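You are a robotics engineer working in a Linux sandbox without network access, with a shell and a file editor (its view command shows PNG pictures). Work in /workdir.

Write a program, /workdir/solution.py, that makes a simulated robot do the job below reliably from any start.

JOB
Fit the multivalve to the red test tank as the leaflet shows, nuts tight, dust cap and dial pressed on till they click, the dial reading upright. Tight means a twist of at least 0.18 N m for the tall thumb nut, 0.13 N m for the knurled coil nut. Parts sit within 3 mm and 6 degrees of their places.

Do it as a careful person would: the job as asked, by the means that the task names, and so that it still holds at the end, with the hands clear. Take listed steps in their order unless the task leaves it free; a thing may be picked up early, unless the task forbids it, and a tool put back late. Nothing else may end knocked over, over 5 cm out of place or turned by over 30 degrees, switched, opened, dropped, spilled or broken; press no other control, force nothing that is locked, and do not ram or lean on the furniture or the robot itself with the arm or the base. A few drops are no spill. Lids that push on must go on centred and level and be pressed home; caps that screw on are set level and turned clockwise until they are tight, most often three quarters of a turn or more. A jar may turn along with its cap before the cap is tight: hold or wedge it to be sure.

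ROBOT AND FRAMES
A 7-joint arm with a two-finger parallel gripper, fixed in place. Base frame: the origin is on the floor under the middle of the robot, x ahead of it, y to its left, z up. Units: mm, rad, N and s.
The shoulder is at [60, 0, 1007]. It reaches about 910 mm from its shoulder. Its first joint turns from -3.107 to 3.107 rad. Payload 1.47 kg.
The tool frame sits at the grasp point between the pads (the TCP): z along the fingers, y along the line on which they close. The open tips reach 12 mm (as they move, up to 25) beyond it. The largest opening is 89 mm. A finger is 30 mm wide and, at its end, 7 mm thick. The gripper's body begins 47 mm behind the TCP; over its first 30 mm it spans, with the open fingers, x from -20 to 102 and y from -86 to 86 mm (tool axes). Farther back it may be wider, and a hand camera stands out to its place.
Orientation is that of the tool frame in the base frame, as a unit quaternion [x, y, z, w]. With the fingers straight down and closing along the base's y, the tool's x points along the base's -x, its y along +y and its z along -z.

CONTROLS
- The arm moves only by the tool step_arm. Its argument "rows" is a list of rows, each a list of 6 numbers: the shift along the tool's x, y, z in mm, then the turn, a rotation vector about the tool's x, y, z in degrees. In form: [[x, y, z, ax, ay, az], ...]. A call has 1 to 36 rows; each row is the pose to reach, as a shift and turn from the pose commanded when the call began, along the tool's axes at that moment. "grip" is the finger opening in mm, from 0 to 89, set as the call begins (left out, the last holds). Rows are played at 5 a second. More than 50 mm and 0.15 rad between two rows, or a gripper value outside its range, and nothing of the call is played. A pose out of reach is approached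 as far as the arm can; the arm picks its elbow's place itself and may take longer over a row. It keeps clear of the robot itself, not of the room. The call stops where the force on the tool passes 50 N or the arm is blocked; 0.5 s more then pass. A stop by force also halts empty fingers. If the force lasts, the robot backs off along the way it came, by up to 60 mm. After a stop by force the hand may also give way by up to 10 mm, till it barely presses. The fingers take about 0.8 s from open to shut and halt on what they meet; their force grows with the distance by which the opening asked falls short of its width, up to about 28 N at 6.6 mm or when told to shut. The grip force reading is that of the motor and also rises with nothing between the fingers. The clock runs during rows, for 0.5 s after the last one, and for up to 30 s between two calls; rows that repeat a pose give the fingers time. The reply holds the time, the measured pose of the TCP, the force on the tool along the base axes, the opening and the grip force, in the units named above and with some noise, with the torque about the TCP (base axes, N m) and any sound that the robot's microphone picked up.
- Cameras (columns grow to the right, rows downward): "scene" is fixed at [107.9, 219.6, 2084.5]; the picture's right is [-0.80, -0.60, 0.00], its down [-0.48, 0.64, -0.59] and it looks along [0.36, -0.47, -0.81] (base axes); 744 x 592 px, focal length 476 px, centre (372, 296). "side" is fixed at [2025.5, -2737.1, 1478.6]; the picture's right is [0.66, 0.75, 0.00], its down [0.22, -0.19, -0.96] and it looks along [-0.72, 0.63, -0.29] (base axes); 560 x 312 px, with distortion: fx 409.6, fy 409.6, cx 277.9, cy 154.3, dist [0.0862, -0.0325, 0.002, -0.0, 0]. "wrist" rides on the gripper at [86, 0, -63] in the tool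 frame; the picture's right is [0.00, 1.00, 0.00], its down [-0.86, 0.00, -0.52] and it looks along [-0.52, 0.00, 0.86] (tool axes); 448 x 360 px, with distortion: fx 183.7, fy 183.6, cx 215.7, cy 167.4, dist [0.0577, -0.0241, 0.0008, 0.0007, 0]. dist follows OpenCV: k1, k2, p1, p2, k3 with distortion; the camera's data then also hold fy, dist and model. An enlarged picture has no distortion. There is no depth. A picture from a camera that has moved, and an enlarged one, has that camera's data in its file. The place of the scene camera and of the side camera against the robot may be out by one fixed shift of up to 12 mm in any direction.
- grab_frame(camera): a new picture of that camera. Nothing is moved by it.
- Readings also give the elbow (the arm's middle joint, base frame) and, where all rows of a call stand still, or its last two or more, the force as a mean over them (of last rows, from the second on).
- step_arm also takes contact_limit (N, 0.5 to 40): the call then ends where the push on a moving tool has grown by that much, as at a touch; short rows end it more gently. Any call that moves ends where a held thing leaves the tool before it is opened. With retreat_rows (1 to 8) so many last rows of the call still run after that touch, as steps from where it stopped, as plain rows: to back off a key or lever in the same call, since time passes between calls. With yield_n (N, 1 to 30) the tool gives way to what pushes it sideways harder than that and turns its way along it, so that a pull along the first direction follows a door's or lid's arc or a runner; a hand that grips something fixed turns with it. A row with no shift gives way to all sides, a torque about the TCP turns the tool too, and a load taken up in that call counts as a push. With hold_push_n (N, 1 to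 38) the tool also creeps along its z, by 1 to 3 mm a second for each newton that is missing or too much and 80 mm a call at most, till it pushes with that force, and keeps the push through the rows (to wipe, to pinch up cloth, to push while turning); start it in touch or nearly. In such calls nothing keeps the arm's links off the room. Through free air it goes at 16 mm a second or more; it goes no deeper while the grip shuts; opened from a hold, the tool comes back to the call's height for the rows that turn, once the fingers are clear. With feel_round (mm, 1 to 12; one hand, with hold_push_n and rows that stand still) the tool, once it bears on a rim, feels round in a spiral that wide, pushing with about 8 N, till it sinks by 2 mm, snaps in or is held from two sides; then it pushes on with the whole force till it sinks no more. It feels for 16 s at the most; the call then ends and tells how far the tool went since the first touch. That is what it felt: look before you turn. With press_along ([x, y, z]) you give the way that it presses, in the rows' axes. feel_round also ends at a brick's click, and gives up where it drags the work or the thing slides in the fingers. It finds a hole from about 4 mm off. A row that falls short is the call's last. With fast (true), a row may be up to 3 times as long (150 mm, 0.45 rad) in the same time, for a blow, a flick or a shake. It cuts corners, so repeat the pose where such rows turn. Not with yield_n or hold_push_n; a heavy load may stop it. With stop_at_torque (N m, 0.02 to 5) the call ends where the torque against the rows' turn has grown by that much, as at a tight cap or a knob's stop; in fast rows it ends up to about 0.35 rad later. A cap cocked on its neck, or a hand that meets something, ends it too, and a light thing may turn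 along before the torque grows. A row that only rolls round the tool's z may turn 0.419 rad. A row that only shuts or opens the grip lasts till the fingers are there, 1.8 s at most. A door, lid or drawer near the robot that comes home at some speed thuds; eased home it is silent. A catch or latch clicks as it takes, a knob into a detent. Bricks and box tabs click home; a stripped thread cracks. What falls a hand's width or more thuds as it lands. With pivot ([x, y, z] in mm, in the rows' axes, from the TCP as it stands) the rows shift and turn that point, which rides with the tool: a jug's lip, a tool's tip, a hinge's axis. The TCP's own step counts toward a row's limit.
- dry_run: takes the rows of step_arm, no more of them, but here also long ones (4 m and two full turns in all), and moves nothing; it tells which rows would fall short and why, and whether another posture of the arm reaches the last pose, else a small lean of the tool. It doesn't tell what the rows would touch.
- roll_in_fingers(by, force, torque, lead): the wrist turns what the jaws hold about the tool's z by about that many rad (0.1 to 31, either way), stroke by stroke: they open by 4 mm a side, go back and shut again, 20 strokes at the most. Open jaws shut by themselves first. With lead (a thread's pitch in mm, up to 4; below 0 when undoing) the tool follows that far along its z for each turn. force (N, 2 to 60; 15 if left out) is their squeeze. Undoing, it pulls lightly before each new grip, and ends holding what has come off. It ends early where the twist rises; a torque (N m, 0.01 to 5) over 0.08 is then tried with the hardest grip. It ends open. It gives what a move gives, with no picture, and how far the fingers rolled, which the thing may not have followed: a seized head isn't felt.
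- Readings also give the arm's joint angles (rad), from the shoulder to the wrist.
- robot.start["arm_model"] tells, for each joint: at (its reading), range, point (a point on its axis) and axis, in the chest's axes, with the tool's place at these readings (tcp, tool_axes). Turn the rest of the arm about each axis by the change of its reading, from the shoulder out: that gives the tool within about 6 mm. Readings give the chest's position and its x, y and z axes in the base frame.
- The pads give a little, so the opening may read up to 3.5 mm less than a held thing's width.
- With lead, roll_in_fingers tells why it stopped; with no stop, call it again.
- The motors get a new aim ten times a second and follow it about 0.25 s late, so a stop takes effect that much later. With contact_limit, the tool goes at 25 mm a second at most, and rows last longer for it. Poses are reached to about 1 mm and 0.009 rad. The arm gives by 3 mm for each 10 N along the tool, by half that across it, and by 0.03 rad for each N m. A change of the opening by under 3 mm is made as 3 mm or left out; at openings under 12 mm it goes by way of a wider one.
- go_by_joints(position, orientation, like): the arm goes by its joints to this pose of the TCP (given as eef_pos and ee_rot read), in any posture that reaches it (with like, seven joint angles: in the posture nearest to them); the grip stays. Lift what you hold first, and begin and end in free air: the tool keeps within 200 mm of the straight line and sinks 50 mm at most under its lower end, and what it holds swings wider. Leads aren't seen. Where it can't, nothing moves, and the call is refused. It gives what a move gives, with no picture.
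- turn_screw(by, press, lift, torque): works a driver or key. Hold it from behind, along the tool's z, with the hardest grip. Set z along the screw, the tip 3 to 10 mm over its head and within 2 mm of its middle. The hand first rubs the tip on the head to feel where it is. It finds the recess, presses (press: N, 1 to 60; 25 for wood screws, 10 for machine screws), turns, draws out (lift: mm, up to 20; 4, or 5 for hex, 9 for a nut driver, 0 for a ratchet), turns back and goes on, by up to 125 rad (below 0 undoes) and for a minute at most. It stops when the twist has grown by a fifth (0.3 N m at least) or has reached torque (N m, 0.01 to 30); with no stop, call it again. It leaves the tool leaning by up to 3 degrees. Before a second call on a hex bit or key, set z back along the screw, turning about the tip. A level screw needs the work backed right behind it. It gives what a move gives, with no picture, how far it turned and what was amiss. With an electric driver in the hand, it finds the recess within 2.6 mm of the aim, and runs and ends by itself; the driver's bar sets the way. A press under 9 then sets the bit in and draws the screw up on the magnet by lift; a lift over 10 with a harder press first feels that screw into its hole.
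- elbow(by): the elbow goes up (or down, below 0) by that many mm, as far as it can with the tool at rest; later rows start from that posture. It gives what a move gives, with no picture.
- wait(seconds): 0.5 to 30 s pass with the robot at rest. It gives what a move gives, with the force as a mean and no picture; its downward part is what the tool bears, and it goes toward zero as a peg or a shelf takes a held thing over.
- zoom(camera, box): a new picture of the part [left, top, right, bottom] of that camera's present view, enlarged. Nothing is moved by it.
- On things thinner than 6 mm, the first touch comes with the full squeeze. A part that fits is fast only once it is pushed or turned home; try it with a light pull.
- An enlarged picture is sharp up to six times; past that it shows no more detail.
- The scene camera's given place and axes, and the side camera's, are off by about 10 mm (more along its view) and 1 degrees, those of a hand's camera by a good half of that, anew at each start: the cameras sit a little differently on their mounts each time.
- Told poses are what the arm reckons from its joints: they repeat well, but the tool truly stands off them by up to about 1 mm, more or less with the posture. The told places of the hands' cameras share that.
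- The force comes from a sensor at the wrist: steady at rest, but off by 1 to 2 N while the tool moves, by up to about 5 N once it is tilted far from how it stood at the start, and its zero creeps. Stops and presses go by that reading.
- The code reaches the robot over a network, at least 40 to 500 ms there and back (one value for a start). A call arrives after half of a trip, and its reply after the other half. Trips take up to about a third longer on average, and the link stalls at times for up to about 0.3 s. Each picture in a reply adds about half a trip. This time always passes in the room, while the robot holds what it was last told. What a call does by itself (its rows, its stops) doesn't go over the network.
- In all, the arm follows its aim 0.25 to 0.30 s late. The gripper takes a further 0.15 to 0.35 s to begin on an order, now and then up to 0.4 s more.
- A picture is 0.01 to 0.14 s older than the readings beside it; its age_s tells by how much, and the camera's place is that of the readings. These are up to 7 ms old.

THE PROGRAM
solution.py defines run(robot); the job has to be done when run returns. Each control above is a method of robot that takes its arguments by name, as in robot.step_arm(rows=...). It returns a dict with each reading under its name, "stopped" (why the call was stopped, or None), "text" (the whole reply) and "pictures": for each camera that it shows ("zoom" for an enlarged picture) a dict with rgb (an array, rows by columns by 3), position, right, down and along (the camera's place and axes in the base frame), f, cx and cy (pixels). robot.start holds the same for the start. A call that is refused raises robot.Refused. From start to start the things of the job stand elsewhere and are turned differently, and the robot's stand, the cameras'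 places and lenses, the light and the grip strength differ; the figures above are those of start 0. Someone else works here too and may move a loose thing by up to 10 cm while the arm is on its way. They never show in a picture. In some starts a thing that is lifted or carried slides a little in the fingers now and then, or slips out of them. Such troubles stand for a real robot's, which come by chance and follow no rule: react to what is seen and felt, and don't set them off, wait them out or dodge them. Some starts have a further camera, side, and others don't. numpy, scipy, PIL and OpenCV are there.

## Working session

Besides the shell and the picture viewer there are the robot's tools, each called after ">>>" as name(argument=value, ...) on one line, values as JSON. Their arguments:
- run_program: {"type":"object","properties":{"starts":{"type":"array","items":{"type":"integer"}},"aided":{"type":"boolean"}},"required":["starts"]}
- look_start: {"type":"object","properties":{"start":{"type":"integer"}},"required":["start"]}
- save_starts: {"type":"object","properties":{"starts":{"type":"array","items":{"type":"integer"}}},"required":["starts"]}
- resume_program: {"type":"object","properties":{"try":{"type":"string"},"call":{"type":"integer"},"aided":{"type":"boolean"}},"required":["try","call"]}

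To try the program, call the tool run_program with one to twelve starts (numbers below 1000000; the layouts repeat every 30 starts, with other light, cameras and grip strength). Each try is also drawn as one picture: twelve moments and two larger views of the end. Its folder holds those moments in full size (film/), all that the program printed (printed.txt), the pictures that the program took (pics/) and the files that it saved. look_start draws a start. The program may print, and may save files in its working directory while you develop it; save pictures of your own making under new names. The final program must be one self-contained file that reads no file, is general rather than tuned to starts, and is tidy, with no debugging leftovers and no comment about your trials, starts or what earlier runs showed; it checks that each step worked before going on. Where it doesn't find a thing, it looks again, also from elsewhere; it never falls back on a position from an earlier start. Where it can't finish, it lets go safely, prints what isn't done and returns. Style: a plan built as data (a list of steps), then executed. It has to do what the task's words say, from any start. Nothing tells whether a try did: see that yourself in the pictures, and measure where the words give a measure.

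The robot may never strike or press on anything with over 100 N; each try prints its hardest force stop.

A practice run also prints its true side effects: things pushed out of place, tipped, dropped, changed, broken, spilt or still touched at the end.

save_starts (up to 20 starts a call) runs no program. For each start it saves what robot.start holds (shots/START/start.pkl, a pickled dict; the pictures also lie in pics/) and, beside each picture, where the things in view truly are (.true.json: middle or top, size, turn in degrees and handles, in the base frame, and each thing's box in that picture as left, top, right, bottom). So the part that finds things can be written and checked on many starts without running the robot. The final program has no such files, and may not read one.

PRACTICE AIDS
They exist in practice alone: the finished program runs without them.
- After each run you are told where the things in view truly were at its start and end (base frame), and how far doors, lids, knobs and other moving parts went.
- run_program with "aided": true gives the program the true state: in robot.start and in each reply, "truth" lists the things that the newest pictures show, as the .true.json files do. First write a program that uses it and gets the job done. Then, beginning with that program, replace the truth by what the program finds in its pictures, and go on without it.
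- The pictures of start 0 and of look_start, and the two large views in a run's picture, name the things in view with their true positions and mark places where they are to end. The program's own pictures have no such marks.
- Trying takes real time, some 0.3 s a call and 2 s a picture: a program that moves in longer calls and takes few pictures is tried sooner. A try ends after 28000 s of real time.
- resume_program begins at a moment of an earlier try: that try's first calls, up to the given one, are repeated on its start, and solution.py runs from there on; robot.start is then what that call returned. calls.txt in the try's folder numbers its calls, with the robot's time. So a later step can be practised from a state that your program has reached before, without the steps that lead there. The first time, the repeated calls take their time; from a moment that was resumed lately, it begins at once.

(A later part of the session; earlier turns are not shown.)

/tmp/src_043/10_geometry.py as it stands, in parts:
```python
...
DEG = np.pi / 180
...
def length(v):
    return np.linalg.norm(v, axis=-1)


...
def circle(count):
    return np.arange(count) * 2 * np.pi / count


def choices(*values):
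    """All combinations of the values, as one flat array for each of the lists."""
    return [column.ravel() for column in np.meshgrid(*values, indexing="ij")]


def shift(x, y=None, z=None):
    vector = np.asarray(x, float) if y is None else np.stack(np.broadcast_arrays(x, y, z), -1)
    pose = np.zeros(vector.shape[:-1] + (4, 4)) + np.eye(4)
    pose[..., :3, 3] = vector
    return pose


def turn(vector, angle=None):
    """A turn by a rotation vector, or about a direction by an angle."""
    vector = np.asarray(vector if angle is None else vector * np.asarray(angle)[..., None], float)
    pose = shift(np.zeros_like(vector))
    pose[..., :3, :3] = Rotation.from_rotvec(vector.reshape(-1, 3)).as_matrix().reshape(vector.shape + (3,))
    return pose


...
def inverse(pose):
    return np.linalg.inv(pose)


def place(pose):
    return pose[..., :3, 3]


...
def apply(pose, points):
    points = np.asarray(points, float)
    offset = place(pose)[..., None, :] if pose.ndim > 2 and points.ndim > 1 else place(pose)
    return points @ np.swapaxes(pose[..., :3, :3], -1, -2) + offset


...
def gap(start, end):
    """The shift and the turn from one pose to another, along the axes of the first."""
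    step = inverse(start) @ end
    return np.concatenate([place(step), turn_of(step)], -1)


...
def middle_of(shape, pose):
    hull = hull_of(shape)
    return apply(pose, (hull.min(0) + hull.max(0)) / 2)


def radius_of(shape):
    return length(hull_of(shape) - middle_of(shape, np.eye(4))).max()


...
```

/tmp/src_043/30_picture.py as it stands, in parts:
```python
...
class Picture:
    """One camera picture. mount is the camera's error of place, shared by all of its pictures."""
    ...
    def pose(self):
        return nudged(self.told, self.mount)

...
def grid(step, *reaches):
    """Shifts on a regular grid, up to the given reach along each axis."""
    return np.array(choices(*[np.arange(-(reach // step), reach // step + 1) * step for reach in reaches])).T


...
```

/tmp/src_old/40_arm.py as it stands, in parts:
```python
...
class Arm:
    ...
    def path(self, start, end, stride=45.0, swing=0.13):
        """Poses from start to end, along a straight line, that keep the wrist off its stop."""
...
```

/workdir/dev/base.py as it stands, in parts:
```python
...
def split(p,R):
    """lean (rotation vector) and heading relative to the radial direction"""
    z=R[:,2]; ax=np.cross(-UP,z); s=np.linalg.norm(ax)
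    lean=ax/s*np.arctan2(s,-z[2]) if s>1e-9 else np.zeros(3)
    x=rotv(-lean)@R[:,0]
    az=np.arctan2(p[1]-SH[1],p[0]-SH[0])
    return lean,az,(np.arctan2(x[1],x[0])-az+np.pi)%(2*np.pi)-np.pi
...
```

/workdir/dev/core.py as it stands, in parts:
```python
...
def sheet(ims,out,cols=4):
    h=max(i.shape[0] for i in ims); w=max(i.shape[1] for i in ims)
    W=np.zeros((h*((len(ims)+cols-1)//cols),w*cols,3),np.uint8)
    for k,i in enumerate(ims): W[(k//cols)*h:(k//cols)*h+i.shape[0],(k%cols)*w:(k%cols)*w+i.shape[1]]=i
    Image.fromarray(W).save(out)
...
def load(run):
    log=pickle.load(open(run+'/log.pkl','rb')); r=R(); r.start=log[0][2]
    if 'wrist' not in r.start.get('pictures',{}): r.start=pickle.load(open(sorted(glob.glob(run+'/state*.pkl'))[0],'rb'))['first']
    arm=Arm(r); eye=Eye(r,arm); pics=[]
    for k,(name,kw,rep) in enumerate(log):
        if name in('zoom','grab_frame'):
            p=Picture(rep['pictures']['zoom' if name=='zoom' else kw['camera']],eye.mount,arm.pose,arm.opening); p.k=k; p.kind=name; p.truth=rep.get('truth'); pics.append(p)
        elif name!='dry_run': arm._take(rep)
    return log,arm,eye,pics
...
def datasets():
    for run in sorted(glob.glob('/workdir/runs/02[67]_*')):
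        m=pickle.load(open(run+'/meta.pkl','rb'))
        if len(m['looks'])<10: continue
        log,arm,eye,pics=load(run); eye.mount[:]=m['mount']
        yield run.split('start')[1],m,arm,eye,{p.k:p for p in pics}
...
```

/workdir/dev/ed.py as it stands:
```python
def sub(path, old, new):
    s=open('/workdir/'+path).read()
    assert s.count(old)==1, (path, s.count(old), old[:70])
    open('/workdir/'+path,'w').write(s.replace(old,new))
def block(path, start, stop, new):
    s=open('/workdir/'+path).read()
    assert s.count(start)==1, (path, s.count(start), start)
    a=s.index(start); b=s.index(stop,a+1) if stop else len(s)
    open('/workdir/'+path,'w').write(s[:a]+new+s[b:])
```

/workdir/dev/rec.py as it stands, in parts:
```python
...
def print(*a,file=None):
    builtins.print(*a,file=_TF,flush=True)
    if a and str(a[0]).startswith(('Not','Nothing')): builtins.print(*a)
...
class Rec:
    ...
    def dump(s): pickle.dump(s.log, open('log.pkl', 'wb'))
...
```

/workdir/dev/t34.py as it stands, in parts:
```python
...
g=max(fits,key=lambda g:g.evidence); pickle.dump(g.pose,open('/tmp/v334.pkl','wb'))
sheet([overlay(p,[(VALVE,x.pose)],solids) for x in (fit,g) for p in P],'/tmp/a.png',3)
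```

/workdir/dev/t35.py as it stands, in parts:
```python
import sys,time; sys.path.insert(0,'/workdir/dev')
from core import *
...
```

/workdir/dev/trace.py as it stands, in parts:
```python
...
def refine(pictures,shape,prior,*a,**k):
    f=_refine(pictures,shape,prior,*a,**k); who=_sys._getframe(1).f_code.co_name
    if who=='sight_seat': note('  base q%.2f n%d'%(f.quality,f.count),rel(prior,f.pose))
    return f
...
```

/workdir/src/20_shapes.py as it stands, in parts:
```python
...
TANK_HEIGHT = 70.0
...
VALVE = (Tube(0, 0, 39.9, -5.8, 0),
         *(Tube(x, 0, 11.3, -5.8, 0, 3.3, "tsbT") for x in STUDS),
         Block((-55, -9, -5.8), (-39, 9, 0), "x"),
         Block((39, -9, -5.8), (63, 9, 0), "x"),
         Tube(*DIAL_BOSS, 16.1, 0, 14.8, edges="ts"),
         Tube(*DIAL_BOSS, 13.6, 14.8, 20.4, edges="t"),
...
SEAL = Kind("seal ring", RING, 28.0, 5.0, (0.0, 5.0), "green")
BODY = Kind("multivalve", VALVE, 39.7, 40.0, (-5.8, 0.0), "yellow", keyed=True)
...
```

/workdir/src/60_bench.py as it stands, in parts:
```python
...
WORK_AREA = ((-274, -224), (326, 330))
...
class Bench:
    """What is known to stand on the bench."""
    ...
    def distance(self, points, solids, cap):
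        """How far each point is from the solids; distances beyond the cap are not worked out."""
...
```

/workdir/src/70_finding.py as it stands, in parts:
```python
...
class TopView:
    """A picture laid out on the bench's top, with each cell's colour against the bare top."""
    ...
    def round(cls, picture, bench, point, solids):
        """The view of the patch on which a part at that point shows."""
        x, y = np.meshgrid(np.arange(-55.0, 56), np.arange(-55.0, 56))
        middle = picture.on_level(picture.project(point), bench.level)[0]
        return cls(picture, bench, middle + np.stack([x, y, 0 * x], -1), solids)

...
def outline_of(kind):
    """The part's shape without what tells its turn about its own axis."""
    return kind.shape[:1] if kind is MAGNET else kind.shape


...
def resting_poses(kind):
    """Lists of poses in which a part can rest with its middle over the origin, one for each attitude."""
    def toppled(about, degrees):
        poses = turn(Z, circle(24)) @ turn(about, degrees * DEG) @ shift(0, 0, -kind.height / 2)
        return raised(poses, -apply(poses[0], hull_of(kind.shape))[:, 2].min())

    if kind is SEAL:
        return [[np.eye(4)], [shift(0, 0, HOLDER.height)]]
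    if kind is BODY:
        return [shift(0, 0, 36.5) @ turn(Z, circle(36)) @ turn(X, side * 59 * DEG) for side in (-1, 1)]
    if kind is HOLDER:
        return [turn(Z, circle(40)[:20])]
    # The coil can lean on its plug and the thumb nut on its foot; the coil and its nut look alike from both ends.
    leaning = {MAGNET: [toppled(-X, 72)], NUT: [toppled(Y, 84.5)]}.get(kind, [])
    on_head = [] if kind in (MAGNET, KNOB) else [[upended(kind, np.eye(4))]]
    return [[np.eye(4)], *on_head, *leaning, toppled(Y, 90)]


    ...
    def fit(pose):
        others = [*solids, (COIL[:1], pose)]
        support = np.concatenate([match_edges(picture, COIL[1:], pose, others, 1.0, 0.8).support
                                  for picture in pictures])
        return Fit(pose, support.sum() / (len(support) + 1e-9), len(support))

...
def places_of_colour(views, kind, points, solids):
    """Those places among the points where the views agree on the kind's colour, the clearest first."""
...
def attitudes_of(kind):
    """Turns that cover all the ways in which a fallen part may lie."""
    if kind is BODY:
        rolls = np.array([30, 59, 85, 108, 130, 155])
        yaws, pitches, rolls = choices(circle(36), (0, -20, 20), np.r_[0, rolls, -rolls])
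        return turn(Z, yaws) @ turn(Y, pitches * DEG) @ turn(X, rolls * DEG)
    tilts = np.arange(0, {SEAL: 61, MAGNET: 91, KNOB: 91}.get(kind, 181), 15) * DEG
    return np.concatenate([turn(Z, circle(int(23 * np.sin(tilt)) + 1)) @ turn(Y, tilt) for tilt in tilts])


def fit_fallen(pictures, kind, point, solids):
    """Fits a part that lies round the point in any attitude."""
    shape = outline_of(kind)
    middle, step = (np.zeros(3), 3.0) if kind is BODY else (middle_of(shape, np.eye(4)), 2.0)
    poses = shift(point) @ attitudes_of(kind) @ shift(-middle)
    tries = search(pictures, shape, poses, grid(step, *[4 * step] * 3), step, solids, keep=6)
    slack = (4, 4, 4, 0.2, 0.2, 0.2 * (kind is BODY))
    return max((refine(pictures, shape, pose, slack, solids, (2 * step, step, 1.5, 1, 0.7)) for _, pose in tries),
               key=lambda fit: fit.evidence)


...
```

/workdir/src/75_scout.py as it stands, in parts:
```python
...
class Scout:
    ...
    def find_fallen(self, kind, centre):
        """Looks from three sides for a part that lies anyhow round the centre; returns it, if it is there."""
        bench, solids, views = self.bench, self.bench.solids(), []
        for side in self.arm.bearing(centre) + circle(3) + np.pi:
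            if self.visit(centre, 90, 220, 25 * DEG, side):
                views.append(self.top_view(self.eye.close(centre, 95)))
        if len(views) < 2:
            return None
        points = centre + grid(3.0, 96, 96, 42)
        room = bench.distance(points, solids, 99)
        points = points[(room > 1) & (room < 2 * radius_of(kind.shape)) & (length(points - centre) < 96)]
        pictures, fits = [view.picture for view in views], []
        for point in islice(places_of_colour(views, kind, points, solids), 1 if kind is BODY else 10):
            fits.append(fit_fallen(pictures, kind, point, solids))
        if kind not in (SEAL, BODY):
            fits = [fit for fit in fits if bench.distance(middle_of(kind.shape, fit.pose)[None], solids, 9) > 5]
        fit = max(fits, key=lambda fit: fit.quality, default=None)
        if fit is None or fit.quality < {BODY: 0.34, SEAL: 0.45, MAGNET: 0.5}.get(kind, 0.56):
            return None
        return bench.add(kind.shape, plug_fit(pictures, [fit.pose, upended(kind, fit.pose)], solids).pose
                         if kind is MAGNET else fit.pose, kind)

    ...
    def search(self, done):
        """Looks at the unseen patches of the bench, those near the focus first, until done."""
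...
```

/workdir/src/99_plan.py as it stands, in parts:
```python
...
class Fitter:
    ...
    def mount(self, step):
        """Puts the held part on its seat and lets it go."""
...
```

```bash
cd /workdir && for s in 217; do echo "=== $s"; sed -n '/DROP/,$p' runs/060_start$s/trace.txt | grep -v " see \| base \|visit\|trim\|lower False" | cut -c1-170 | uniq | awk '!(/no way to take/ && c++>1)' | head -70; done; for s in 211 212 213 214 216 219 220; do echo "== $s"; grep "DROP\|fallen\|take multi\|Setback" runs/060_start$s/trace.txt | cut -c1-140 | sed -n '/DROP/,$p' | head -14; done
```

```text
=== 217
[128 t286] DROP multivalve [84. 78. 80.] -> [([152.0, 132.0, -40.0], 59)]
Setback: induced.
[148 t315]   fallen multivalve ['0.44/1353'] (array([150., 134., -45.]), 59, '') 164 s
[155 t348] take multivalve [151, 132] lean 35 w6 -> ([225, -73], 1)
[160 t367]   reach_round q0.60 n344 [ 3.5  0.3  2.4  1.  -0.8  0.9] 
[164 t378]   took 6.0
[168 t392]   in hand [ 1.06  0.36 -1.38] [0.1  0.4  0.17] q0.53 
[170 t399]   lower True left [-0.24  0.08  7.24] dF [0.5 0.3 2.5]
[172 t403]   let go [235, -74]
[189 t431]   fallen multivalve ['0.49/1326'] (array([233., -82., -38.]), 61, '') 179 s
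[199 t467] take multivalve [234, -81] lean 32 w12 -> goal
[204 t482]   reach_round q0.71 n467 [-1.  -0.4 -0.1  0.2  0.1 -0. ] 
[208 t494]   took 11.7
[211 t502]   in hand [0. 0. 0.] [0. 0. 0.] q0.16 
Setback: the multivalve has turned in the fingers.
[215 t511]   in hand [0. 0. 0.] [0. 0. 0.] q0.12 
[219 t514]   in hand [0. 0. 0.] [0. 0. 0.] q0.12 
[224 t525]   lower True left [ 0.13 -0.65 70.5 ] dF [ 0.3  -0.03  0.55]
[225 t527]   put aside [-51, -163]
[240 t548]   fallen multivalve ['0.37/1306'] (array([ -30., -193.,  -30.]), 63, '') 120 s
[256 t599]   fallen multivalve ['0.33/1297'] None 64 s
[276 t662]   fallen multivalve ['0.33/1006'] None 80 s
[308 t742]   fallen multivalve ['0.31/1151'] None 49 s
[325 t794]   fallen multivalve ['0.32/1092'] None 45 s
[357 t871]   fallen multivalve ['0.34/1303'] None 46 s
[372 t922]   fallen multivalve ['0.33/998'] None 47 s
[387 t972]   fallen multivalve ['0.30/1095'] None 49 s
[404 t1026]   fallen multivalve ['0.34/987'] (array([ -18., -196.,  -28.]), 109, '') 50 s
[420 t1077]   fallen multivalve ['0.33/1020'] None 49 s
[437 t1133]   fallen multivalve ['0.33/1021'] None 47 s
[452 t1185]   fallen multivalve ['0.33/1097'] None 47 s
[464 t1235]   fallen multivalve [] None 11 s
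[477 t1257]   fallen multivalve ['0.33/1030'] None 50 s
[497 t1318]   fallen multivalve ['0.33/1027'] None 47 s
[531 t1395]   fallen multivalve ['0.31/1131'] None 47 s
[552 t1457]   fallen multivalve ['0.35/1320'] (array([ -26., -189.,  -39.]), 61, '') 48 s
[571 t1510]   fallen multivalve ['0.34/1295'] None 45 s
[585 t1561]   fallen multivalve ['0.35/1046'] (array([ -18., -196.,  -28.]), 109, '') 47 s
[603 t1616]   fallen multivalve ['0.30/1099'] None 45 s
[617 t1667]   fallen multivalve ['0.31/1072'] None 47 s
[638 t1729]   fallen multivalve ['0.32/996'] None 52 s
[653 t1782]   fallen multivalve ['0.32/1076'] None 50 s
[675 t1846]   fallen multivalve ['0.37/1023'] (array([ -22., -198.,  -32.]), 111, '') 50 s
[693 t1900]   fallen multivalve ['0.33/1090'] None 53 s
[709 t1956]   fallen multivalve ['0.35/1086'] (array([ -22., -197.,  -32.]), 111, '') 53 s
[714 t1990] take multivalve [-24, -199] lean 44 w79 -> ([-123, -145], 1)
[714 t1990]   no way 0.0
[714 t1990] take multivalve [-24, -199] lean 44 w79 -> ([-195, 47], 1)
[714 t1990]   no way 0.0
[714 t1990] take multivalve [-24, -199] lean 44 w79 -> ([237, -133], 1)
[714 t1990]   no way 0.0
[714 t1990] take multivalve [-24, -199] lean 44 w79 -> ([237, -133], 1)
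[714 t1990]   no way 0.0
[714 t1990] take multivalve [-24, -199] lean 44 w79 -> ([237, -133], 1)
[714 t1990]   no way 0.0
[714 t1990] take multivalve [-24, -199] lean 51 w79 -> ([237, -133], 1)
[714 t1990]   no way 0.0
[714 t1990] take multivalve [-24, -199] lean 44 w79 -> ([261, -157], 1)
[714 t1990]   no way 0.0
[714 t1990] take multivalve [-24, -199] lean 44 w79 -> ([-123, -145], 1)
[714 t1990]   no way 0.0
[714 t1990] take multivalve [-24, -199] lean 23 w6 -> ([141, -49], 1)
   !! 716 dry_run ["would fall short: row 24, 25, 26, 27, 28, 29, 30 (row 24: the arm would meet the robot's body; short by 1.0 mm and 0.052 rad; another posture of the a
[716 t1999]   no travel dry_run would fall short: row 24, 25, 26, 27, 28, 29, 30 (row 24: the arm would meet the robot's body; short by 1.0 mm and 0.052 rad; another post
[716 t1999]   no way 22.1
[716 t1999] take multivalve [-24, -199] lean 44 w79 -> ([-123, -145], 1)
[716 t1999]   no way 22.1
Setback: there is no way to take the multivalve.
[734 t2024]   fallen multivalve ['0.37/1083'] (array([ -20., -198.,  -33.]), 109, '') 52 s
[750 t2075]   fallen multivalve ['0.36/1099'] (array([ -19., -199.,  -34.]), 109, '') 59 s
== 211
[73 t148] DROP multivalve [147.  61.  68.] -> [([138.0, 98.0, -39.0], 59)]
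Setback: induced.
[93 t173]   fallen multivalve ['0.29/1174'] None 254 s
[116 t246]   fallen multivalve ['0.30/1024'] None 160 s
[134 t302]   fallen multivalve ['0.33/1056'] None 178 s
[148 t352]   fallen multivalve ['0.35/918'] (array([134., 111., -38.]), 125, '') 132 s
[157 t385] take multivalve [134, 112] lean 35 w6 -> ([-195, -109], 1)
Setback: the multivalve is no longer where it was seen.
[170 t410] take multivalve [135, 112] lean 34 w6 -> ([133, 102], 1)
Setback: the multivalve is no longer where it was seen.
[181 t428] take multivalve [137, 112] lean 39 w6 -> ([135, 102], 1)
Setback: something is in the way to the multivalve.
[206 t464]   fallen multivalve ['0.63/1383'] (array([138., 100., -40.]), 60, '') 48 s
[213 t498] take multivalve [138, 101] lean 19 w79 -> ([141, -49], 1)
== 212
[96 t188] DROP multivalve [ 0.  0. 84.] -> [([4.0, -1.0, 0.0], 0)]
Setback: induced.
[122 t230]   fallen multivalve ['0.61/1254'] (array([ 4., -0.,  0.]), 0, '') 273 s
[126 t263] take multivalve [4, 0] lean 0 w79 -> goal
== 213
[74 t144] DROP multivalve [71. 66. 93.] -> [([166.0, 146.0, -40.0], 59)]
Setback: induced.
[94 t171]   fallen multivalve ['0.35/1194'] (array([160., 157., -37.]), 109, '') 207 s
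[110 t217]   fallen multivalve ['0.32/1116'] None 203 s
[136 t291]   fallen multivalve ['0.57/1265'] (array([168., 145., -39.]), 60, '') 126 s
[148 t328] take multivalve [167, 146] lean 31 w79 -> ([141, -49], 1)
[181 t397]   fallen multivalve ['0.36/1396'] (array([154., -43., -45.]), 61, '') 136 s
[192 t437] take multivalve [154, -42] lean 23 w12 -> goal
Setback: the multivalve is no longer where it was seen.
[204 t457] take multivalve [154, -43] lean 27 w79 -> goal
[204 t457] take multivalve [154, -43] lean 16 w12 -> goal
Setback: the multivalve is no longer where it was seen.
[215 t474] take multivalve [154, -42] lean 27 w79 -> goal
[215 t474] take multivalve [154, -42] lean 16 w12 -> goal
== 214
[73 t168] DROP multivalve [11. 11. 93.] -> [([109.0, 165.0, -40.0], 59)]
Setback: induced.
[122 t246]   fallen multivalve ['0.58/1405'] (array([108., 166., -39.]), 60, '') 210 s
[127 t280] take multivalve [109, 167] lean 19 w12 -> ([141, -49], 1)
Setback: the multivalve did not come between the fingers.
[143 t311] take multivalve [108, 167] lean 19 w12 -> ([141, -49], 1)
[143 t311] take multivalve [108, 167] lean 19 w12 -> ([141, -49], 1)
Setback: the multivalve did not come between the fingers.
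[161 t346] take multivalve [108, 165] lean 19 w12 -> ([141, -49], 1)
[161 t346] take multivalve [108, 165] lean 19 w12 -> ([141, -49], 1)
[161 t346] take multivalve [108, 165] lean 38 w12 -> ([129, 119], 1)
Setback: the multivalve has turned in the fingers.
[204 t441]   fallen multivalve ['0.42/1335'] (array([ -24., -183.,  -39.]), 59, '') 193 s
[211 t474] take multivalve [-23, -182] lean 26 w79 -> goal
== 216
[89 t174] DROP multivalve [24. 22. 93.] -> [([203.0, 161.0, -37.0], 61)]
Setback: induced.
[109 t205]   fallen multivalve ['0.56/1388'] (array([202., 161., -38.]), 61, '') 296 s
[117 t238] take multivalve [201, 162] lean 55 w12 -> goal
Setback: the multivalve has turned in the fingers.
Setback: the part slipped out of the fingers.
[161 t323]   fallen multivalve ['0.60/1309'] (array([146., -27., -40.]), 60, '') 168 s
[168 t356] take multivalve [146, -26] lean 32 w79 -> goal
[168 t356] take multivalve [146, -26] lean 52 w12 -> goal
Setback: the multivalve has turned in the fingers.
[209 t440]   fallen multivalve ['0.43/1377'] (array([-111., -143.,  -37.]), 61, '') 168 s
[217 t473] take multivalve [-111, -142] lean 53 w12 -> goal
Setback: the multivalve is no longer where it was seen.
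[230 t503] take multivalve [-110, -143] lean 54 w12 -> goal
== 219
[74 t135] DROP multivalve [130.  66.  67.] -> [([148.0, 31.0, -40.0], 59)]
Setback: induced.
[94 t159]   fallen multivalve ['0.33/1362'] None 196 s
[115 t228]   fallen multivalve ['0.33/1001'] None 184 s
[136 t283]   fallen multivalve ['0.33/1342'] None 154 s
[156 t341]   fallen multivalve ['0.32/1328'] None 124 s
[174 t404]   fallen multivalve ['0.37/1307'] (array([148.,  34., -39.]), 60, '') 104 s
[179 t437] take multivalve [149, 34] lean 22 w12 -> goal
Setback: the multivalve has turned in the fingers.
[222 t501]   fallen multivalve ['0.35/1346'] (array([-188.,   66.,  -44.]), 61, '') 73 s
[226 t532] take multivalve [-187, 66] lean 14 w79 -> goal
== 220
[76 t148] DROP multivalve [ 0. -0. 93.] -> [([3.0, 2.0, -0.0], 0)]
Setback: induced.
[96 t172]   fallen multivalve ['0.66/1331'] (array([4., 2., 1.]), 0, '') 251 s
[100 t206] take multivalve [3, 2] lean 0 w79 -> goal
```

```bash
cd /workdir && nproc && cat > dev/t36.py <<'E'
import sys,time; sys.path.insert(0,'/workdir/dev')
from core import *
cases=[]
for run in sorted(glob.glob('/workdir/runs/060_*'))+glob.glob('/workdir/runs/059_*'):
    log,arm,eye,pics=load(run); m=pickle.load(open(run+'/meta.pkl','rb')); eye.mount[:]=m['mount']; pics={p.k:p for p in pics}
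    last=None;n=0
    for f in m['fallen']:
        if f['kind']!='multivalve' or len(f['calls'])<2: continue
        P=[pics[k] for k in f['calls']]
        o=next((o for p in P for o in p.truth or [] if o['name']=='multivalve'),None)
        if o is None: continue
        n=n+1 if last is not None and length(np.array(o['centre'])-last)<3 else 0
        last=np.array(o['centre'])
        if n>1: continue
        st=pickle.load(open(sorted(glob.glob(run+'/state*.pkl'))[0],'rb'))
        for p in P: p.slopes={}
        cases.append(dict(name=run.split('start')[1]+'/%d'%f['calls'][0],pics=[(log[p.k][2]['pictures']['zoom'],eye.mount.copy(),p.tool,p.opening) for p in P],solids=f['solids'],centre=f['centre'],truth=o,tank=st['tank']))
pickle.dump(cases,open('/workdir/dev/valves.pkl','wb')); print(len(cases))
for c in cases: print(c['name'],len(c['pics']),c['truth']['centre'],c['truth']['yaw'],c['truth']['tilt'])
ims=[cv2.resize(c['pics'][0][0]['rgb'],(298,240),interpolation=cv2.INTER_AREA) for c in cases]
for i,c in zip(ims,cases): cv2.putText(i,c['name'],(4,14),0,.5,(255,255,255),1)
sheet(ims,'/tmp/a.png',6)
E
python3 dev/t36.py
```

```text
2
30
210/114 3 [861.0, -19.0, 786.0] -19.0 146
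211/87 3 [825.0, 79.0, 770.0] -30.0 59
211/110 3 [825.0, 79.0, 770.0] -30.0 59
211/279 3 [431.0, 100.0, 770.0] 15.0 59
212/116 3 [394.0, 589.0, 810.0] 0.0 0
213/88 3 [879.0, 20.0, 770.0] -18.0 59
213/104 3 [879.0, 20.0, 770.0] -18.0 59
213/175 3 [736.0, -103.0, 770.0] 29.0 59
213/283 3 [557.0, 191.0, 770.0] 22.0 59
214/116 3 [817.0, 180.0, 770.0] 149.0 59
214/198 3 [475.0, 31.0, 770.0] -135.0 59
215/86 3 [380.0, -26.0, 770.0] -82.0 59
216/103 3 [949.0, 43.0, 772.0] -112.0 61
216/155 3 [778.0, -52.0, 770.0] -156.0 59
216/203 3 [514.0, 48.0, 772.0] 174.0 61
216/266 3 [648.0, 290.0, 774.0] -134.0 61
217/142 3 [592.0, 621.0, 770.0] -14.0 59
217/183 3 [673.0, 407.0, 772.0] 58.0 61
217/234 3 [409.0, 301.0, 774.0] 58.0 62
217/250 3 [409.0, 301.0, 774.0] 58.0 62
218/110 3 [870.0, 3.0, 791.0] -2.0 5
218/134 3 [870.0, 3.0, 791.0] -2.0 5
219/88 3 [638.0, 323.0, 770.0] -19.0 59
219/109 3 [638.0, 323.0, 770.0] -19.0 59
219/216 3 [304.0, 355.0, 770.0] -1.0 59
220/90 3 [414.0, 352.0, 810.0] -21.0 0
221/110 3 [429.0, 722.0, 770.0] -116.0 59
221/140 3 [429.0, 722.0, 770.0] -116.0 59
334/13 3 [847.0, 142.0, 779.0] -83.0 128
334/48 3 [850.0, 151.0, 779.0] -64.0 128
```

View /tmp/a.png

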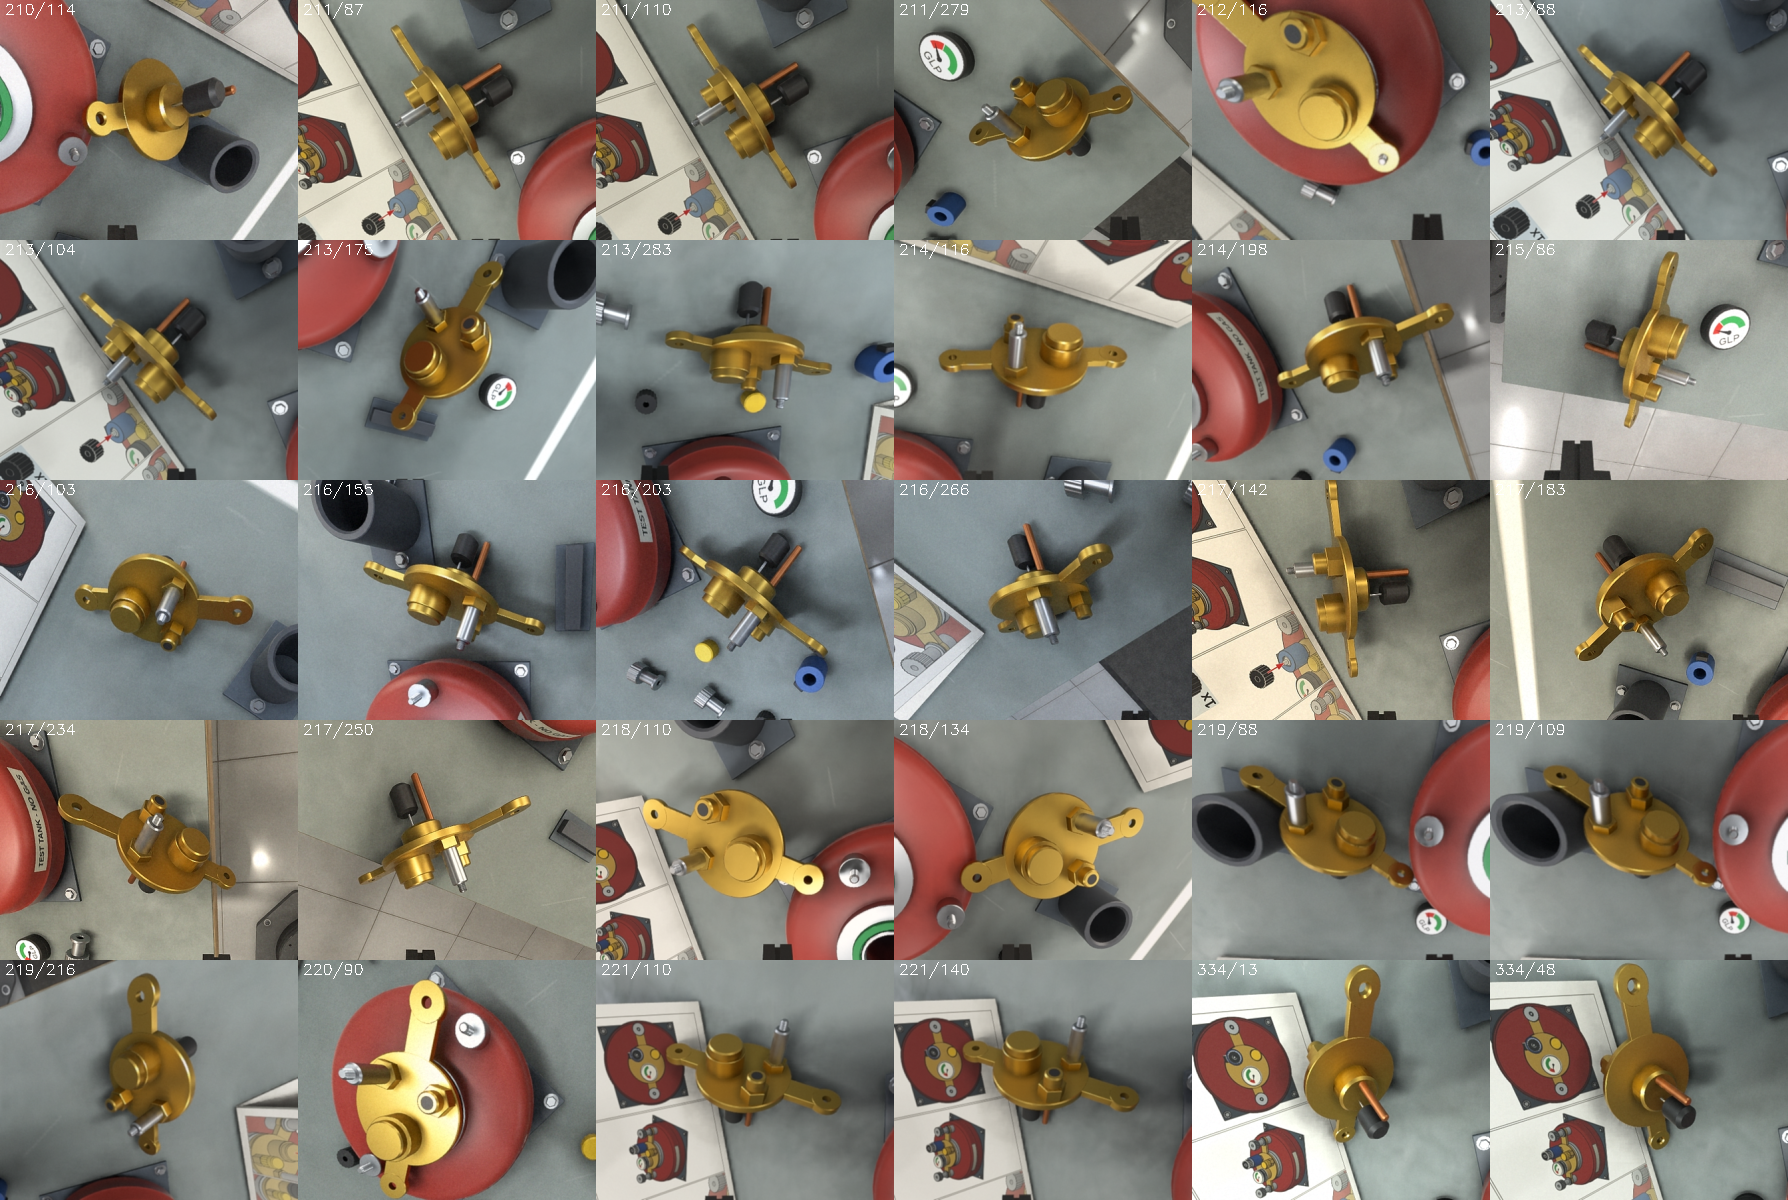

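```bash
cd /workdir && cat > dev/t37.py <<'E'
import sys,time; sys.path.insert(0,'/workdir/dev')
from core import *
cases=pickle.load(open('/workdir/dev/valves.pkl','rb'))
mid=np.array([3.8,0,-11.0])
for c in cases:
    P=[Picture(*a) for a in c['pics']]; solids=[(globals()[n],p) for n,p in c['solids']]; o=c['truth']
    C=[]
    for pitch in np.arange(-45,46,4)*DEG:
        cr=np.cos(o['tilt']*DEG)/np.cos(pitch)
        if abs(cr)>1: continue
        for s in(1,-1): C.append(shift(np.array(o['centre']))@turn(Z,o['yaw']*DEG)@turn(Y,pitch)@turn(X,s*np.arccos(cr))@shift(-mid))
    tries=search(P,VALVE,C,grid(1.5,3,3,3),1.5,solids,keep=3)
    g=max((refine(P,VALVE,p,(4,4,4,.2,.2,.2),solids,(2,1.5,1,.7,.7)) for _,p in tries),key=lambda g:g.evidence)
    c['pose']=g.pose; c['q']=g.quality
    bench=Bench(None,c['tank']); x, y = np.meshgrid(*(np.arange(low, high, 2.0) for low, high in zip(*WORK_AREA)))
    cells=apply(bench.tank, np.stack([x, y, 0 * x - TANK_HEIGHT], -1))
    views=[TopView(p,bench,cells,solids) for p in P]
    points=c['centre']+grid(3.0,96,96,42); room=bench.distance(points,solids,99); points=points[(room>1)&(room<2*radius_of(VALVE))&(length(points-c['centre'])<96)]
    c['point']=next(places_of_colour(views,BODY,points,solids)); c['usual']=[v.usual for v in views]
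    print(c['name'],'q%.2f'%g.quality,Rotation.from_matrix(g.pose[:3,:3]).as_euler('ZYX',degrees=True).round(),'z %.1f'%(place(g.pose)[2]-bench.level),'point-true',(c['point']-place(g.pose)).round(),'in part',apply(inverse(g.pose),c['point']).round())
pickle.dump(cases,open('/workdir/dev/valves.pkl','wb'))
E
time python3 dev/t37.py
```

```text
210/114 q0.70 [-19.  27. 158.] z 38.5 point-true [-6.  2.  1.] in part [-6. -0.  2.]
211/87 q0.66 [-30.  10. -59.] z 36.1 point-true [-5. -1.  1.] in part [-4. -2. -2.]
211/110 q0.64 [-30.  10. -59.] z 35.9 point-true [-5. -1.  1.] in part [-4. -2. -2.]
211/279 q0.63 [15. 10. 59.] z 36.9 point-true [-6.  1.  1.] in part [-5.  1. -2.]Traceback (most recent call last):
  File "/workdir/dev/t37.py", line 13, in <module>
    g=max((refine(P,VALVE,p,(4,4,4,.2,.2,.2),solids,(2,1.5,1,.7,.7)) for _,p in tries),key=lambda g:g.evidence)
ValueError: max() iterable argument is empty

real	0m8.670s
user	0m11.109s
sys	0m0.213s
```

```bash
cd /workdir && sed -i 's/np.arange(-45,46,4)/np.arange(-44,45,4)/' dev/t37.py && time python3 dev/t37.py
```

```text
210/114 q0.70 [-19.  27. 158.] z 38.5 point-true [-6.  2.  1.] in part [-6. -0.  2.]
211/87 q0.66 [-30.  10. -59.] z 36.2 point-true [-5. -1.  1.] in part [-4. -2. -3.]
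211/110 q0.64 [-30.  10. -59.] z 35.9 point-true [-5. -1.  1.] in part [-4. -2. -2.]
211/279 q0.62 [15. 10. 58.] z 36.9 point-true [-6.  1.  1.] in part [-5.  1. -2.]
212/116 q0.61 [-0. -0. -0.] z 81.3 point-true [ 0. -5. -2.] in part [ 0. -5. -2.]
213/88 q0.51 [-18.  10. -59.] z 35.7 point-true [-5. -2.  2.] in part [-5. -3. -2.]
213/104 q0.50 [-18.  10. -58.] z 37.2 point-true [-4. -1. -0.] in part [-3. -1. -3.]
213/175 q0.63 [ 29.  10. -59.] z 36.4 point-true [-2. -4.  1.] in part [-4. -2. -2.]
213/283 q0.56 [21. 10. 58.] z 36.6 point-true [-6.  0.  0.] in part [-5.  1. -2.]
214/116 q0.58 [148.  10.  60.] z 37.1 point-true [ 3. -6.  3.] in part [-6.  4. -2.]
214/198 q0.60 [-135.   10.   59.] z 36.6 point-true [6. 1. 3.] in part [-5.  3. -2.]
215/86 q0.61 [-83.  10. -59.] z 37.0 point-true [-3.  0. -0.] in part [-0. -1. -3.]
216/103 q0.57 [-112.  -10.   60.] z 35.7 point-true [ 4. -1.  5.] in part [ 0.  6. -1.]
216/155 q0.62 [-156.   10.   59.] z 36.2 point-true [ 4. -3.  3.] in part [-2.  4. -3.]
216/203 q0.58 [174.  -9.  60.] z 37.3 point-true [ 4. -4. -2.] in part [-4.  1. -3.]
216/266 q0.61 [-133.  -24.   58.] z 37.4 point-true [ 2. -5.  2.] in part [ 2.  3. -4.]
217/142 q0.57 [-15.  10. -59.] z 35.4 point-true [-3. -3.  2.] in part [-3. -3. -2.]
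217/183 q0.57 [ 58. -10. -60.] z 36.6 point-true [-0. -5.  3.] in part [-4. -4.  0.]
217/234 q0.63 [ 58. -29.  57.] z 37.6 point-true [0. 5. 5.] in part [ 7.  3. -1.]
217/250 q0.63 [ 58. -29.  58.] z 37.2 point-true [-1.  7.  0.] in part [ 5.  1. -5.]
218/110 q0.60 [-2.  4.  2.] z 62.8 point-true [  9.  -2. -21.] in part [ 11.  -3. -21.]
218/134 q0.61 [-2.  4.  2.] z 63.1 point-true [ 10.  -5. -21.] in part [ 11.  -5. -21.]
219/88 q0.54 [-18.  10.  59.] z 36.9 point-true [-4.  4.  2.] in part [-5.  2. -1.]
219/109 q0.52 [-18.  10.  59.] z 37.5 point-true [-3.  4.  2.] in part [-5.  2. -1.]
219/216 q0.59 [-1. 10. 59.] z 37.5 point-true [-4.  3.  1.] in part [-4.  2. -2.]
220/90 q0.66 [-21.  -0.   0.] z 81.5 point-true [-12.   8.  -2.] in part [-14.   3.  -2.]
221/110 q0.55 [-116.   10.  -59.] z 36.1 point-true [-4.  0.  4.] in part [ 1. -5. -1.]
221/140 q0.55 [-116.   10.  -59.] z 35.9 point-true [-4.  0.  4.] in part [ 1. -6. -1.]
334/13 q0.68 [ -83.  -21. -131.] z 30.8 point-true [ 2. -5.  7.] in part [ 8. -4. -2.]
334/48 q0.63 [ -65.  -22. -131.] z 30.6 point-true [ 4. -6.  8.] in part [ 9. -4. -2.]
real	0m59.290s
user	1m16.141s
sys	0m0.299s
```

```bash
cd /workdir && python3 - <<'E'
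import sys; sys.path.insert(0,'dev')
from ed import sub
sub('src/70_finding.py','''        rolls = np.array([30, 59, 85, 108, 130, 155])
        yaws, pitches, rolls = choices(circle(36), (0, -20, 20), np.r_[0, rolls, -rolls])
''','''        rolls = np.array([30, 59, 85, 108, 130, 155])
        yaws, pitches, rolls = np.c_[choices(circle(36), (-26, -10, 10, 26), np.r_[0, rolls, -rolls]),
                                     choices(circle(36), (0,), (0, 180))]
''')
sub('src/70_finding.py','''    slack = (4, 4, 4, 0.2, 0.2, 0.2 * (kind is BODY))
''','''    if kind is BODY:
        poses = np.concatenate([pose @ turn(grid(6, 6, 6, 6) * DEG) for _, pose in tries])
        tries = search(pictures, shape, poses, grid(2, 6, 6, 10), 2, solids, keep=6)
    slack = (4, 4, 4, 0.2, 0.2, 0.2 * (kind is BODY))
''')
sub('src/70_finding.py','''turn(Z, circle(36)) @ turn(X, side * 59 * DEG) for side in (-1, 1)]''','''turn(Z, circle(36)) @ turn(Y, 10 * DEG) @ turn(X, roll * DEG)
                for roll in (-59, 59)]''')
E
cat > dev/t38.py <<'E'
import os; os.environ['OMP_NUM_THREADS']='1'; os.environ['OPENBLAS_NUM_THREADS']='1'
import sys,time; sys.path.insert(0,'/workdir/dev')
from core import *
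cv2.setNumThreads(1)
cases=pickle.load(open('/workdir/dev/valves.pkl','rb'))
def one(c):
    P=[Picture(*a) for a in c['pics']]; solids=[(globals()[n],p) for n,p in c['solids']]; t=time.time()
    f=fit_fallen(P,BODY,c['point'],solids); d=gap(c['pose'],f.pose)
    print(c['name'],'q%.2f/%.2f'%(f.quality,c['q']),'off %.1f mm %.1f deg'%(length(d[:3]),length(d[3:])/DEG),'%.0f s'%(time.time()-t),'' if length(d[3:])<2*DEG and length(d[:3])<2 else 'BAD',flush=True)
from multiprocessing import Pool
with Pool(2) as p: p.map(one,[c for c in cases if len(sys.argv)<2 or c['name'] in sys.argv],1)
E
timeout 570 python3 dev/t38.py 210/114 211/87 213/88 213/175 215/86 216/266 217/234 218/110 218/134 219/88 221/110 334/13 220/90 217/142
```

```text
211/87 q0.66/0.66 off 0.1 mm 0.1 deg 64 s 
210/114 q0.70/0.70 off 0.0 mm 0.0 deg 64 s 
213/88 q0.51/0.51 off 0.1 mm 0.0 deg 71 s 
213/175 q0.63/0.63 off 0.1 mm 0.1 deg 73 s 
215/86 q0.61/0.61 off 0.1 mm 0.0 deg 71 s 
216/266 q0.61/0.61 off 0.1 mm 0.1 deg 72 s 
217/142 q0.57/0.57 off 0.1 mm 0.0 deg 67 s 
217/234 q0.64/0.63 off 0.1 mm 0.1 deg 70 s 
218/110 q0.59/0.60 off 5.7 mm 178.9 deg 64 s BAD
218/134 q0.58/0.61 off 5.8 mm 179.7 deg 70 s BAD
219/88 q0.54/0.54 off 0.1 mm 0.1 deg 68 s 
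220/90 q0.66/0.66 off 0.1 mm 0.1 deg 58 s 
221/110 q0.55/0.55 off 0.4 mm 0.4 deg 66 s 
334/13 q0.68/0.68 off 0.0 mm 0.0 deg 72 s 
```

```bash
cd /workdir && python3 - <<'E'
import sys; sys.path.insert(0,'dev')
from ed import block
block('src/70_finding.py','def fit_fallen','@dataclass\nclass Sighting','''def fit_fallen(pictures, kind, point, solids):
    """Fits a part that lies round the point in any attitude."""
    shape, poses = outline_of(kind), shift(point) @ attitudes_of(kind)
    if kind is BODY:
        tries = search(pictures, shape, poses, grid(4, 12, 12, 20), 4, solids, keep=10)
        poses = np.concatenate([pose @ turn(grid(6, 6, 6, 6) * DEG) for _, pose in tries])
    else:
        poses = poses @ shift(-middle_of(shape, np.eye(4)))
    tries = search(pictures, shape, poses, grid(2, 8, 8, 8), 2, solids, keep=12 if kind is BODY else 6)
    slack = (4, 4, 4, 0.2, 0.2, 0.2 * (kind is BODY))
    return max((refine(pictures, shape, pose, slack, solids, (4, 2, 1.5, 1, 0.7)) for _, pose in tries),
               key=lambda fit: fit.evidence)


''')
E
timeout 1500 python3 dev/t38.py > /tmp/t38.txt 2>&1 &
sleep 575; cat /tmp/t38.txt
```

```text
210/114 q0.70/0.70 off 0.0 mm 0.0 deg 51 s 
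211/87 q0.66/0.66 off 0.1 mm 0.1 deg 63 s 
211/110 q0.64/0.64 off 0.0 mm 0.0 deg 65 s 
211/279 q0.62/0.62 off 0.0 mm 0.1 deg 69 s 
212/116 q0.61/0.61 off 0.0 mm 0.0 deg 56 s 
213/88 q0.51/0.51 off 0.1 mm 0.0 deg 67 s 
213/104 q0.51/0.50 off 0.5 mm 0.8 deg 68 s 
213/175 q0.63/0.63 off 0.0 mm 0.1 deg 62 s 
213/283 q0.57/0.56 off 0.1 mm 0.5 deg 57 s 
214/116 q0.58/0.58 off 0.1 mm 0.0 deg 53 s 
214/198 q0.60/0.60 off 0.0 mm 0.0 deg 64 s 
215/86 q0.61/0.61 off 0.1 mm 0.1 deg 66 s 
216/103 q0.57/0.57 off 0.8 mm 1.6 deg 65 s 
216/155 q0.62/0.62 off 0.3 mm 0.1 deg 63 s 
216/203 q0.58/0.58 off 0.0 mm 0.1 deg 66 s 
216/266 q0.61/0.61 off 0.0 mm 0.1 deg 64 s 
217/142 q0.57/0.57 off 0.0 mm 0.0 deg 59 s 
217/183 q0.58/0.57 off 0.1 mm 0.1 deg 57 s 
```

```bash
sleep 480; cat /tmp/t38.txt | tail -n +15
```

```text
216/203 q0.58/0.58 off 0.0 mm 0.1 deg 66 s 
216/266 q0.61/0.61 off 0.0 mm 0.1 deg 64 s 
217/142 q0.57/0.57 off 0.0 mm 0.0 deg 59 s 
217/183 q0.58/0.57 off 0.1 mm 0.1 deg 57 s 
217/234 q0.64/0.63 off 0.1 mm 0.1 deg 63 s 
217/250 q0.63/0.63 off 0.0 mm 0.1 deg 66 s 
218/110 q0.60/0.60 off 0.0 mm 0.1 deg 64 s 
218/134 q0.61/0.61 off 0.0 mm 0.0 deg 63 s 
219/88 q0.54/0.54 off 0.1 mm 0.1 deg 60 s 
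219/109 q0.52/0.52 off 0.1 mm 0.1 deg 60 s 
219/216 q0.59/0.59 off 0.1 mm 0.1 deg 63 s 
220/90 q0.66/0.66 off 0.1 mm 0.1 deg 48 s 
221/110 q0.51/0.55 off 6.0 mm 179.9 deg 57 s BAD
221/140 q0.50/0.55 off 5.8 mm 180.0 deg 57 s BAD
334/13 q0.68/0.68 off 0.0 mm 0.0 deg 60 s 
334/48 q0.64/0.63 off 0.0 mm 0.1 deg 59 s 
```

```bash
cd /workdir && python3 - <<'E'
import sys; sys.path.insert(0,'dev')
from ed import block, sub
block('src/70_finding.py','def fit_fallen','@dataclass\nclass Sighting','''def fit_fallen(pictures, kind, point, solids):
    """Fits a part that lies round the point in any attitude."""
    shape, poses = outline_of(kind), shift(point) @ attitudes_of(kind)

    def best_of(starts):
        slack = (4, 4, 4, 0.2, 0.2, 0.2 * (kind is BODY))
        return max((refine(pictures, shape, pose, slack, solids, (4, 2, 1.5, 1, 0.7)) for pose in starts),
                   key=lambda fit: fit.evidence)

    def likeliest(starts, shifts, step, count):
        return [pose for _, pose in search(pictures, shape, starts, shifts, step, solids, count)]

    if kind is not BODY:
        return best_of(likeliest(poses @ shift(-middle_of(shape, np.eye(4))), grid(2, 8, 8, 8), 2, 6))
    poses = [pose @ turn(grid(6, 6, 6, 6) * DEG) for pose in likeliest(poses, grid(4, 12, 12, 20), 4, 10)]
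    pose = best_of(likeliest(np.concatenate(poses), grid(2, 8, 8, 8), 2, 12)).pose
    # The valve's flange looks alike from both sides.
    return best_of([pose, pose @ shift(0, 0, BODY.band[0]) @ turn(X, np.pi)])


''')
sub('src/75_scout.py','{BODY: 0.34, SEAL: 0.45','{BODY: 0.4, SEAL: 0.45')
E
timeout 500 python3 dev/t38.py 221/110 221/140 334/13 210/114 218/110 213/88
```

```text
210/114 q0.70/0.70 off 0.0 mm 0.0 deg 57 s 
213/88 q0.51/0.51 off 0.1 mm 0.0 deg 65 s 
221/110 q0.55/0.55 off 0.3 mm 0.3 deg 55 s 
218/110 q0.60/0.60 off 0.0 mm 0.0 deg 64 s 
221/140 q0.55/0.55 off 0.0 mm 0.1 deg 54 s 
334/13 q0.68/0.68 off 0.0 mm 0.1 deg 58 s 
```

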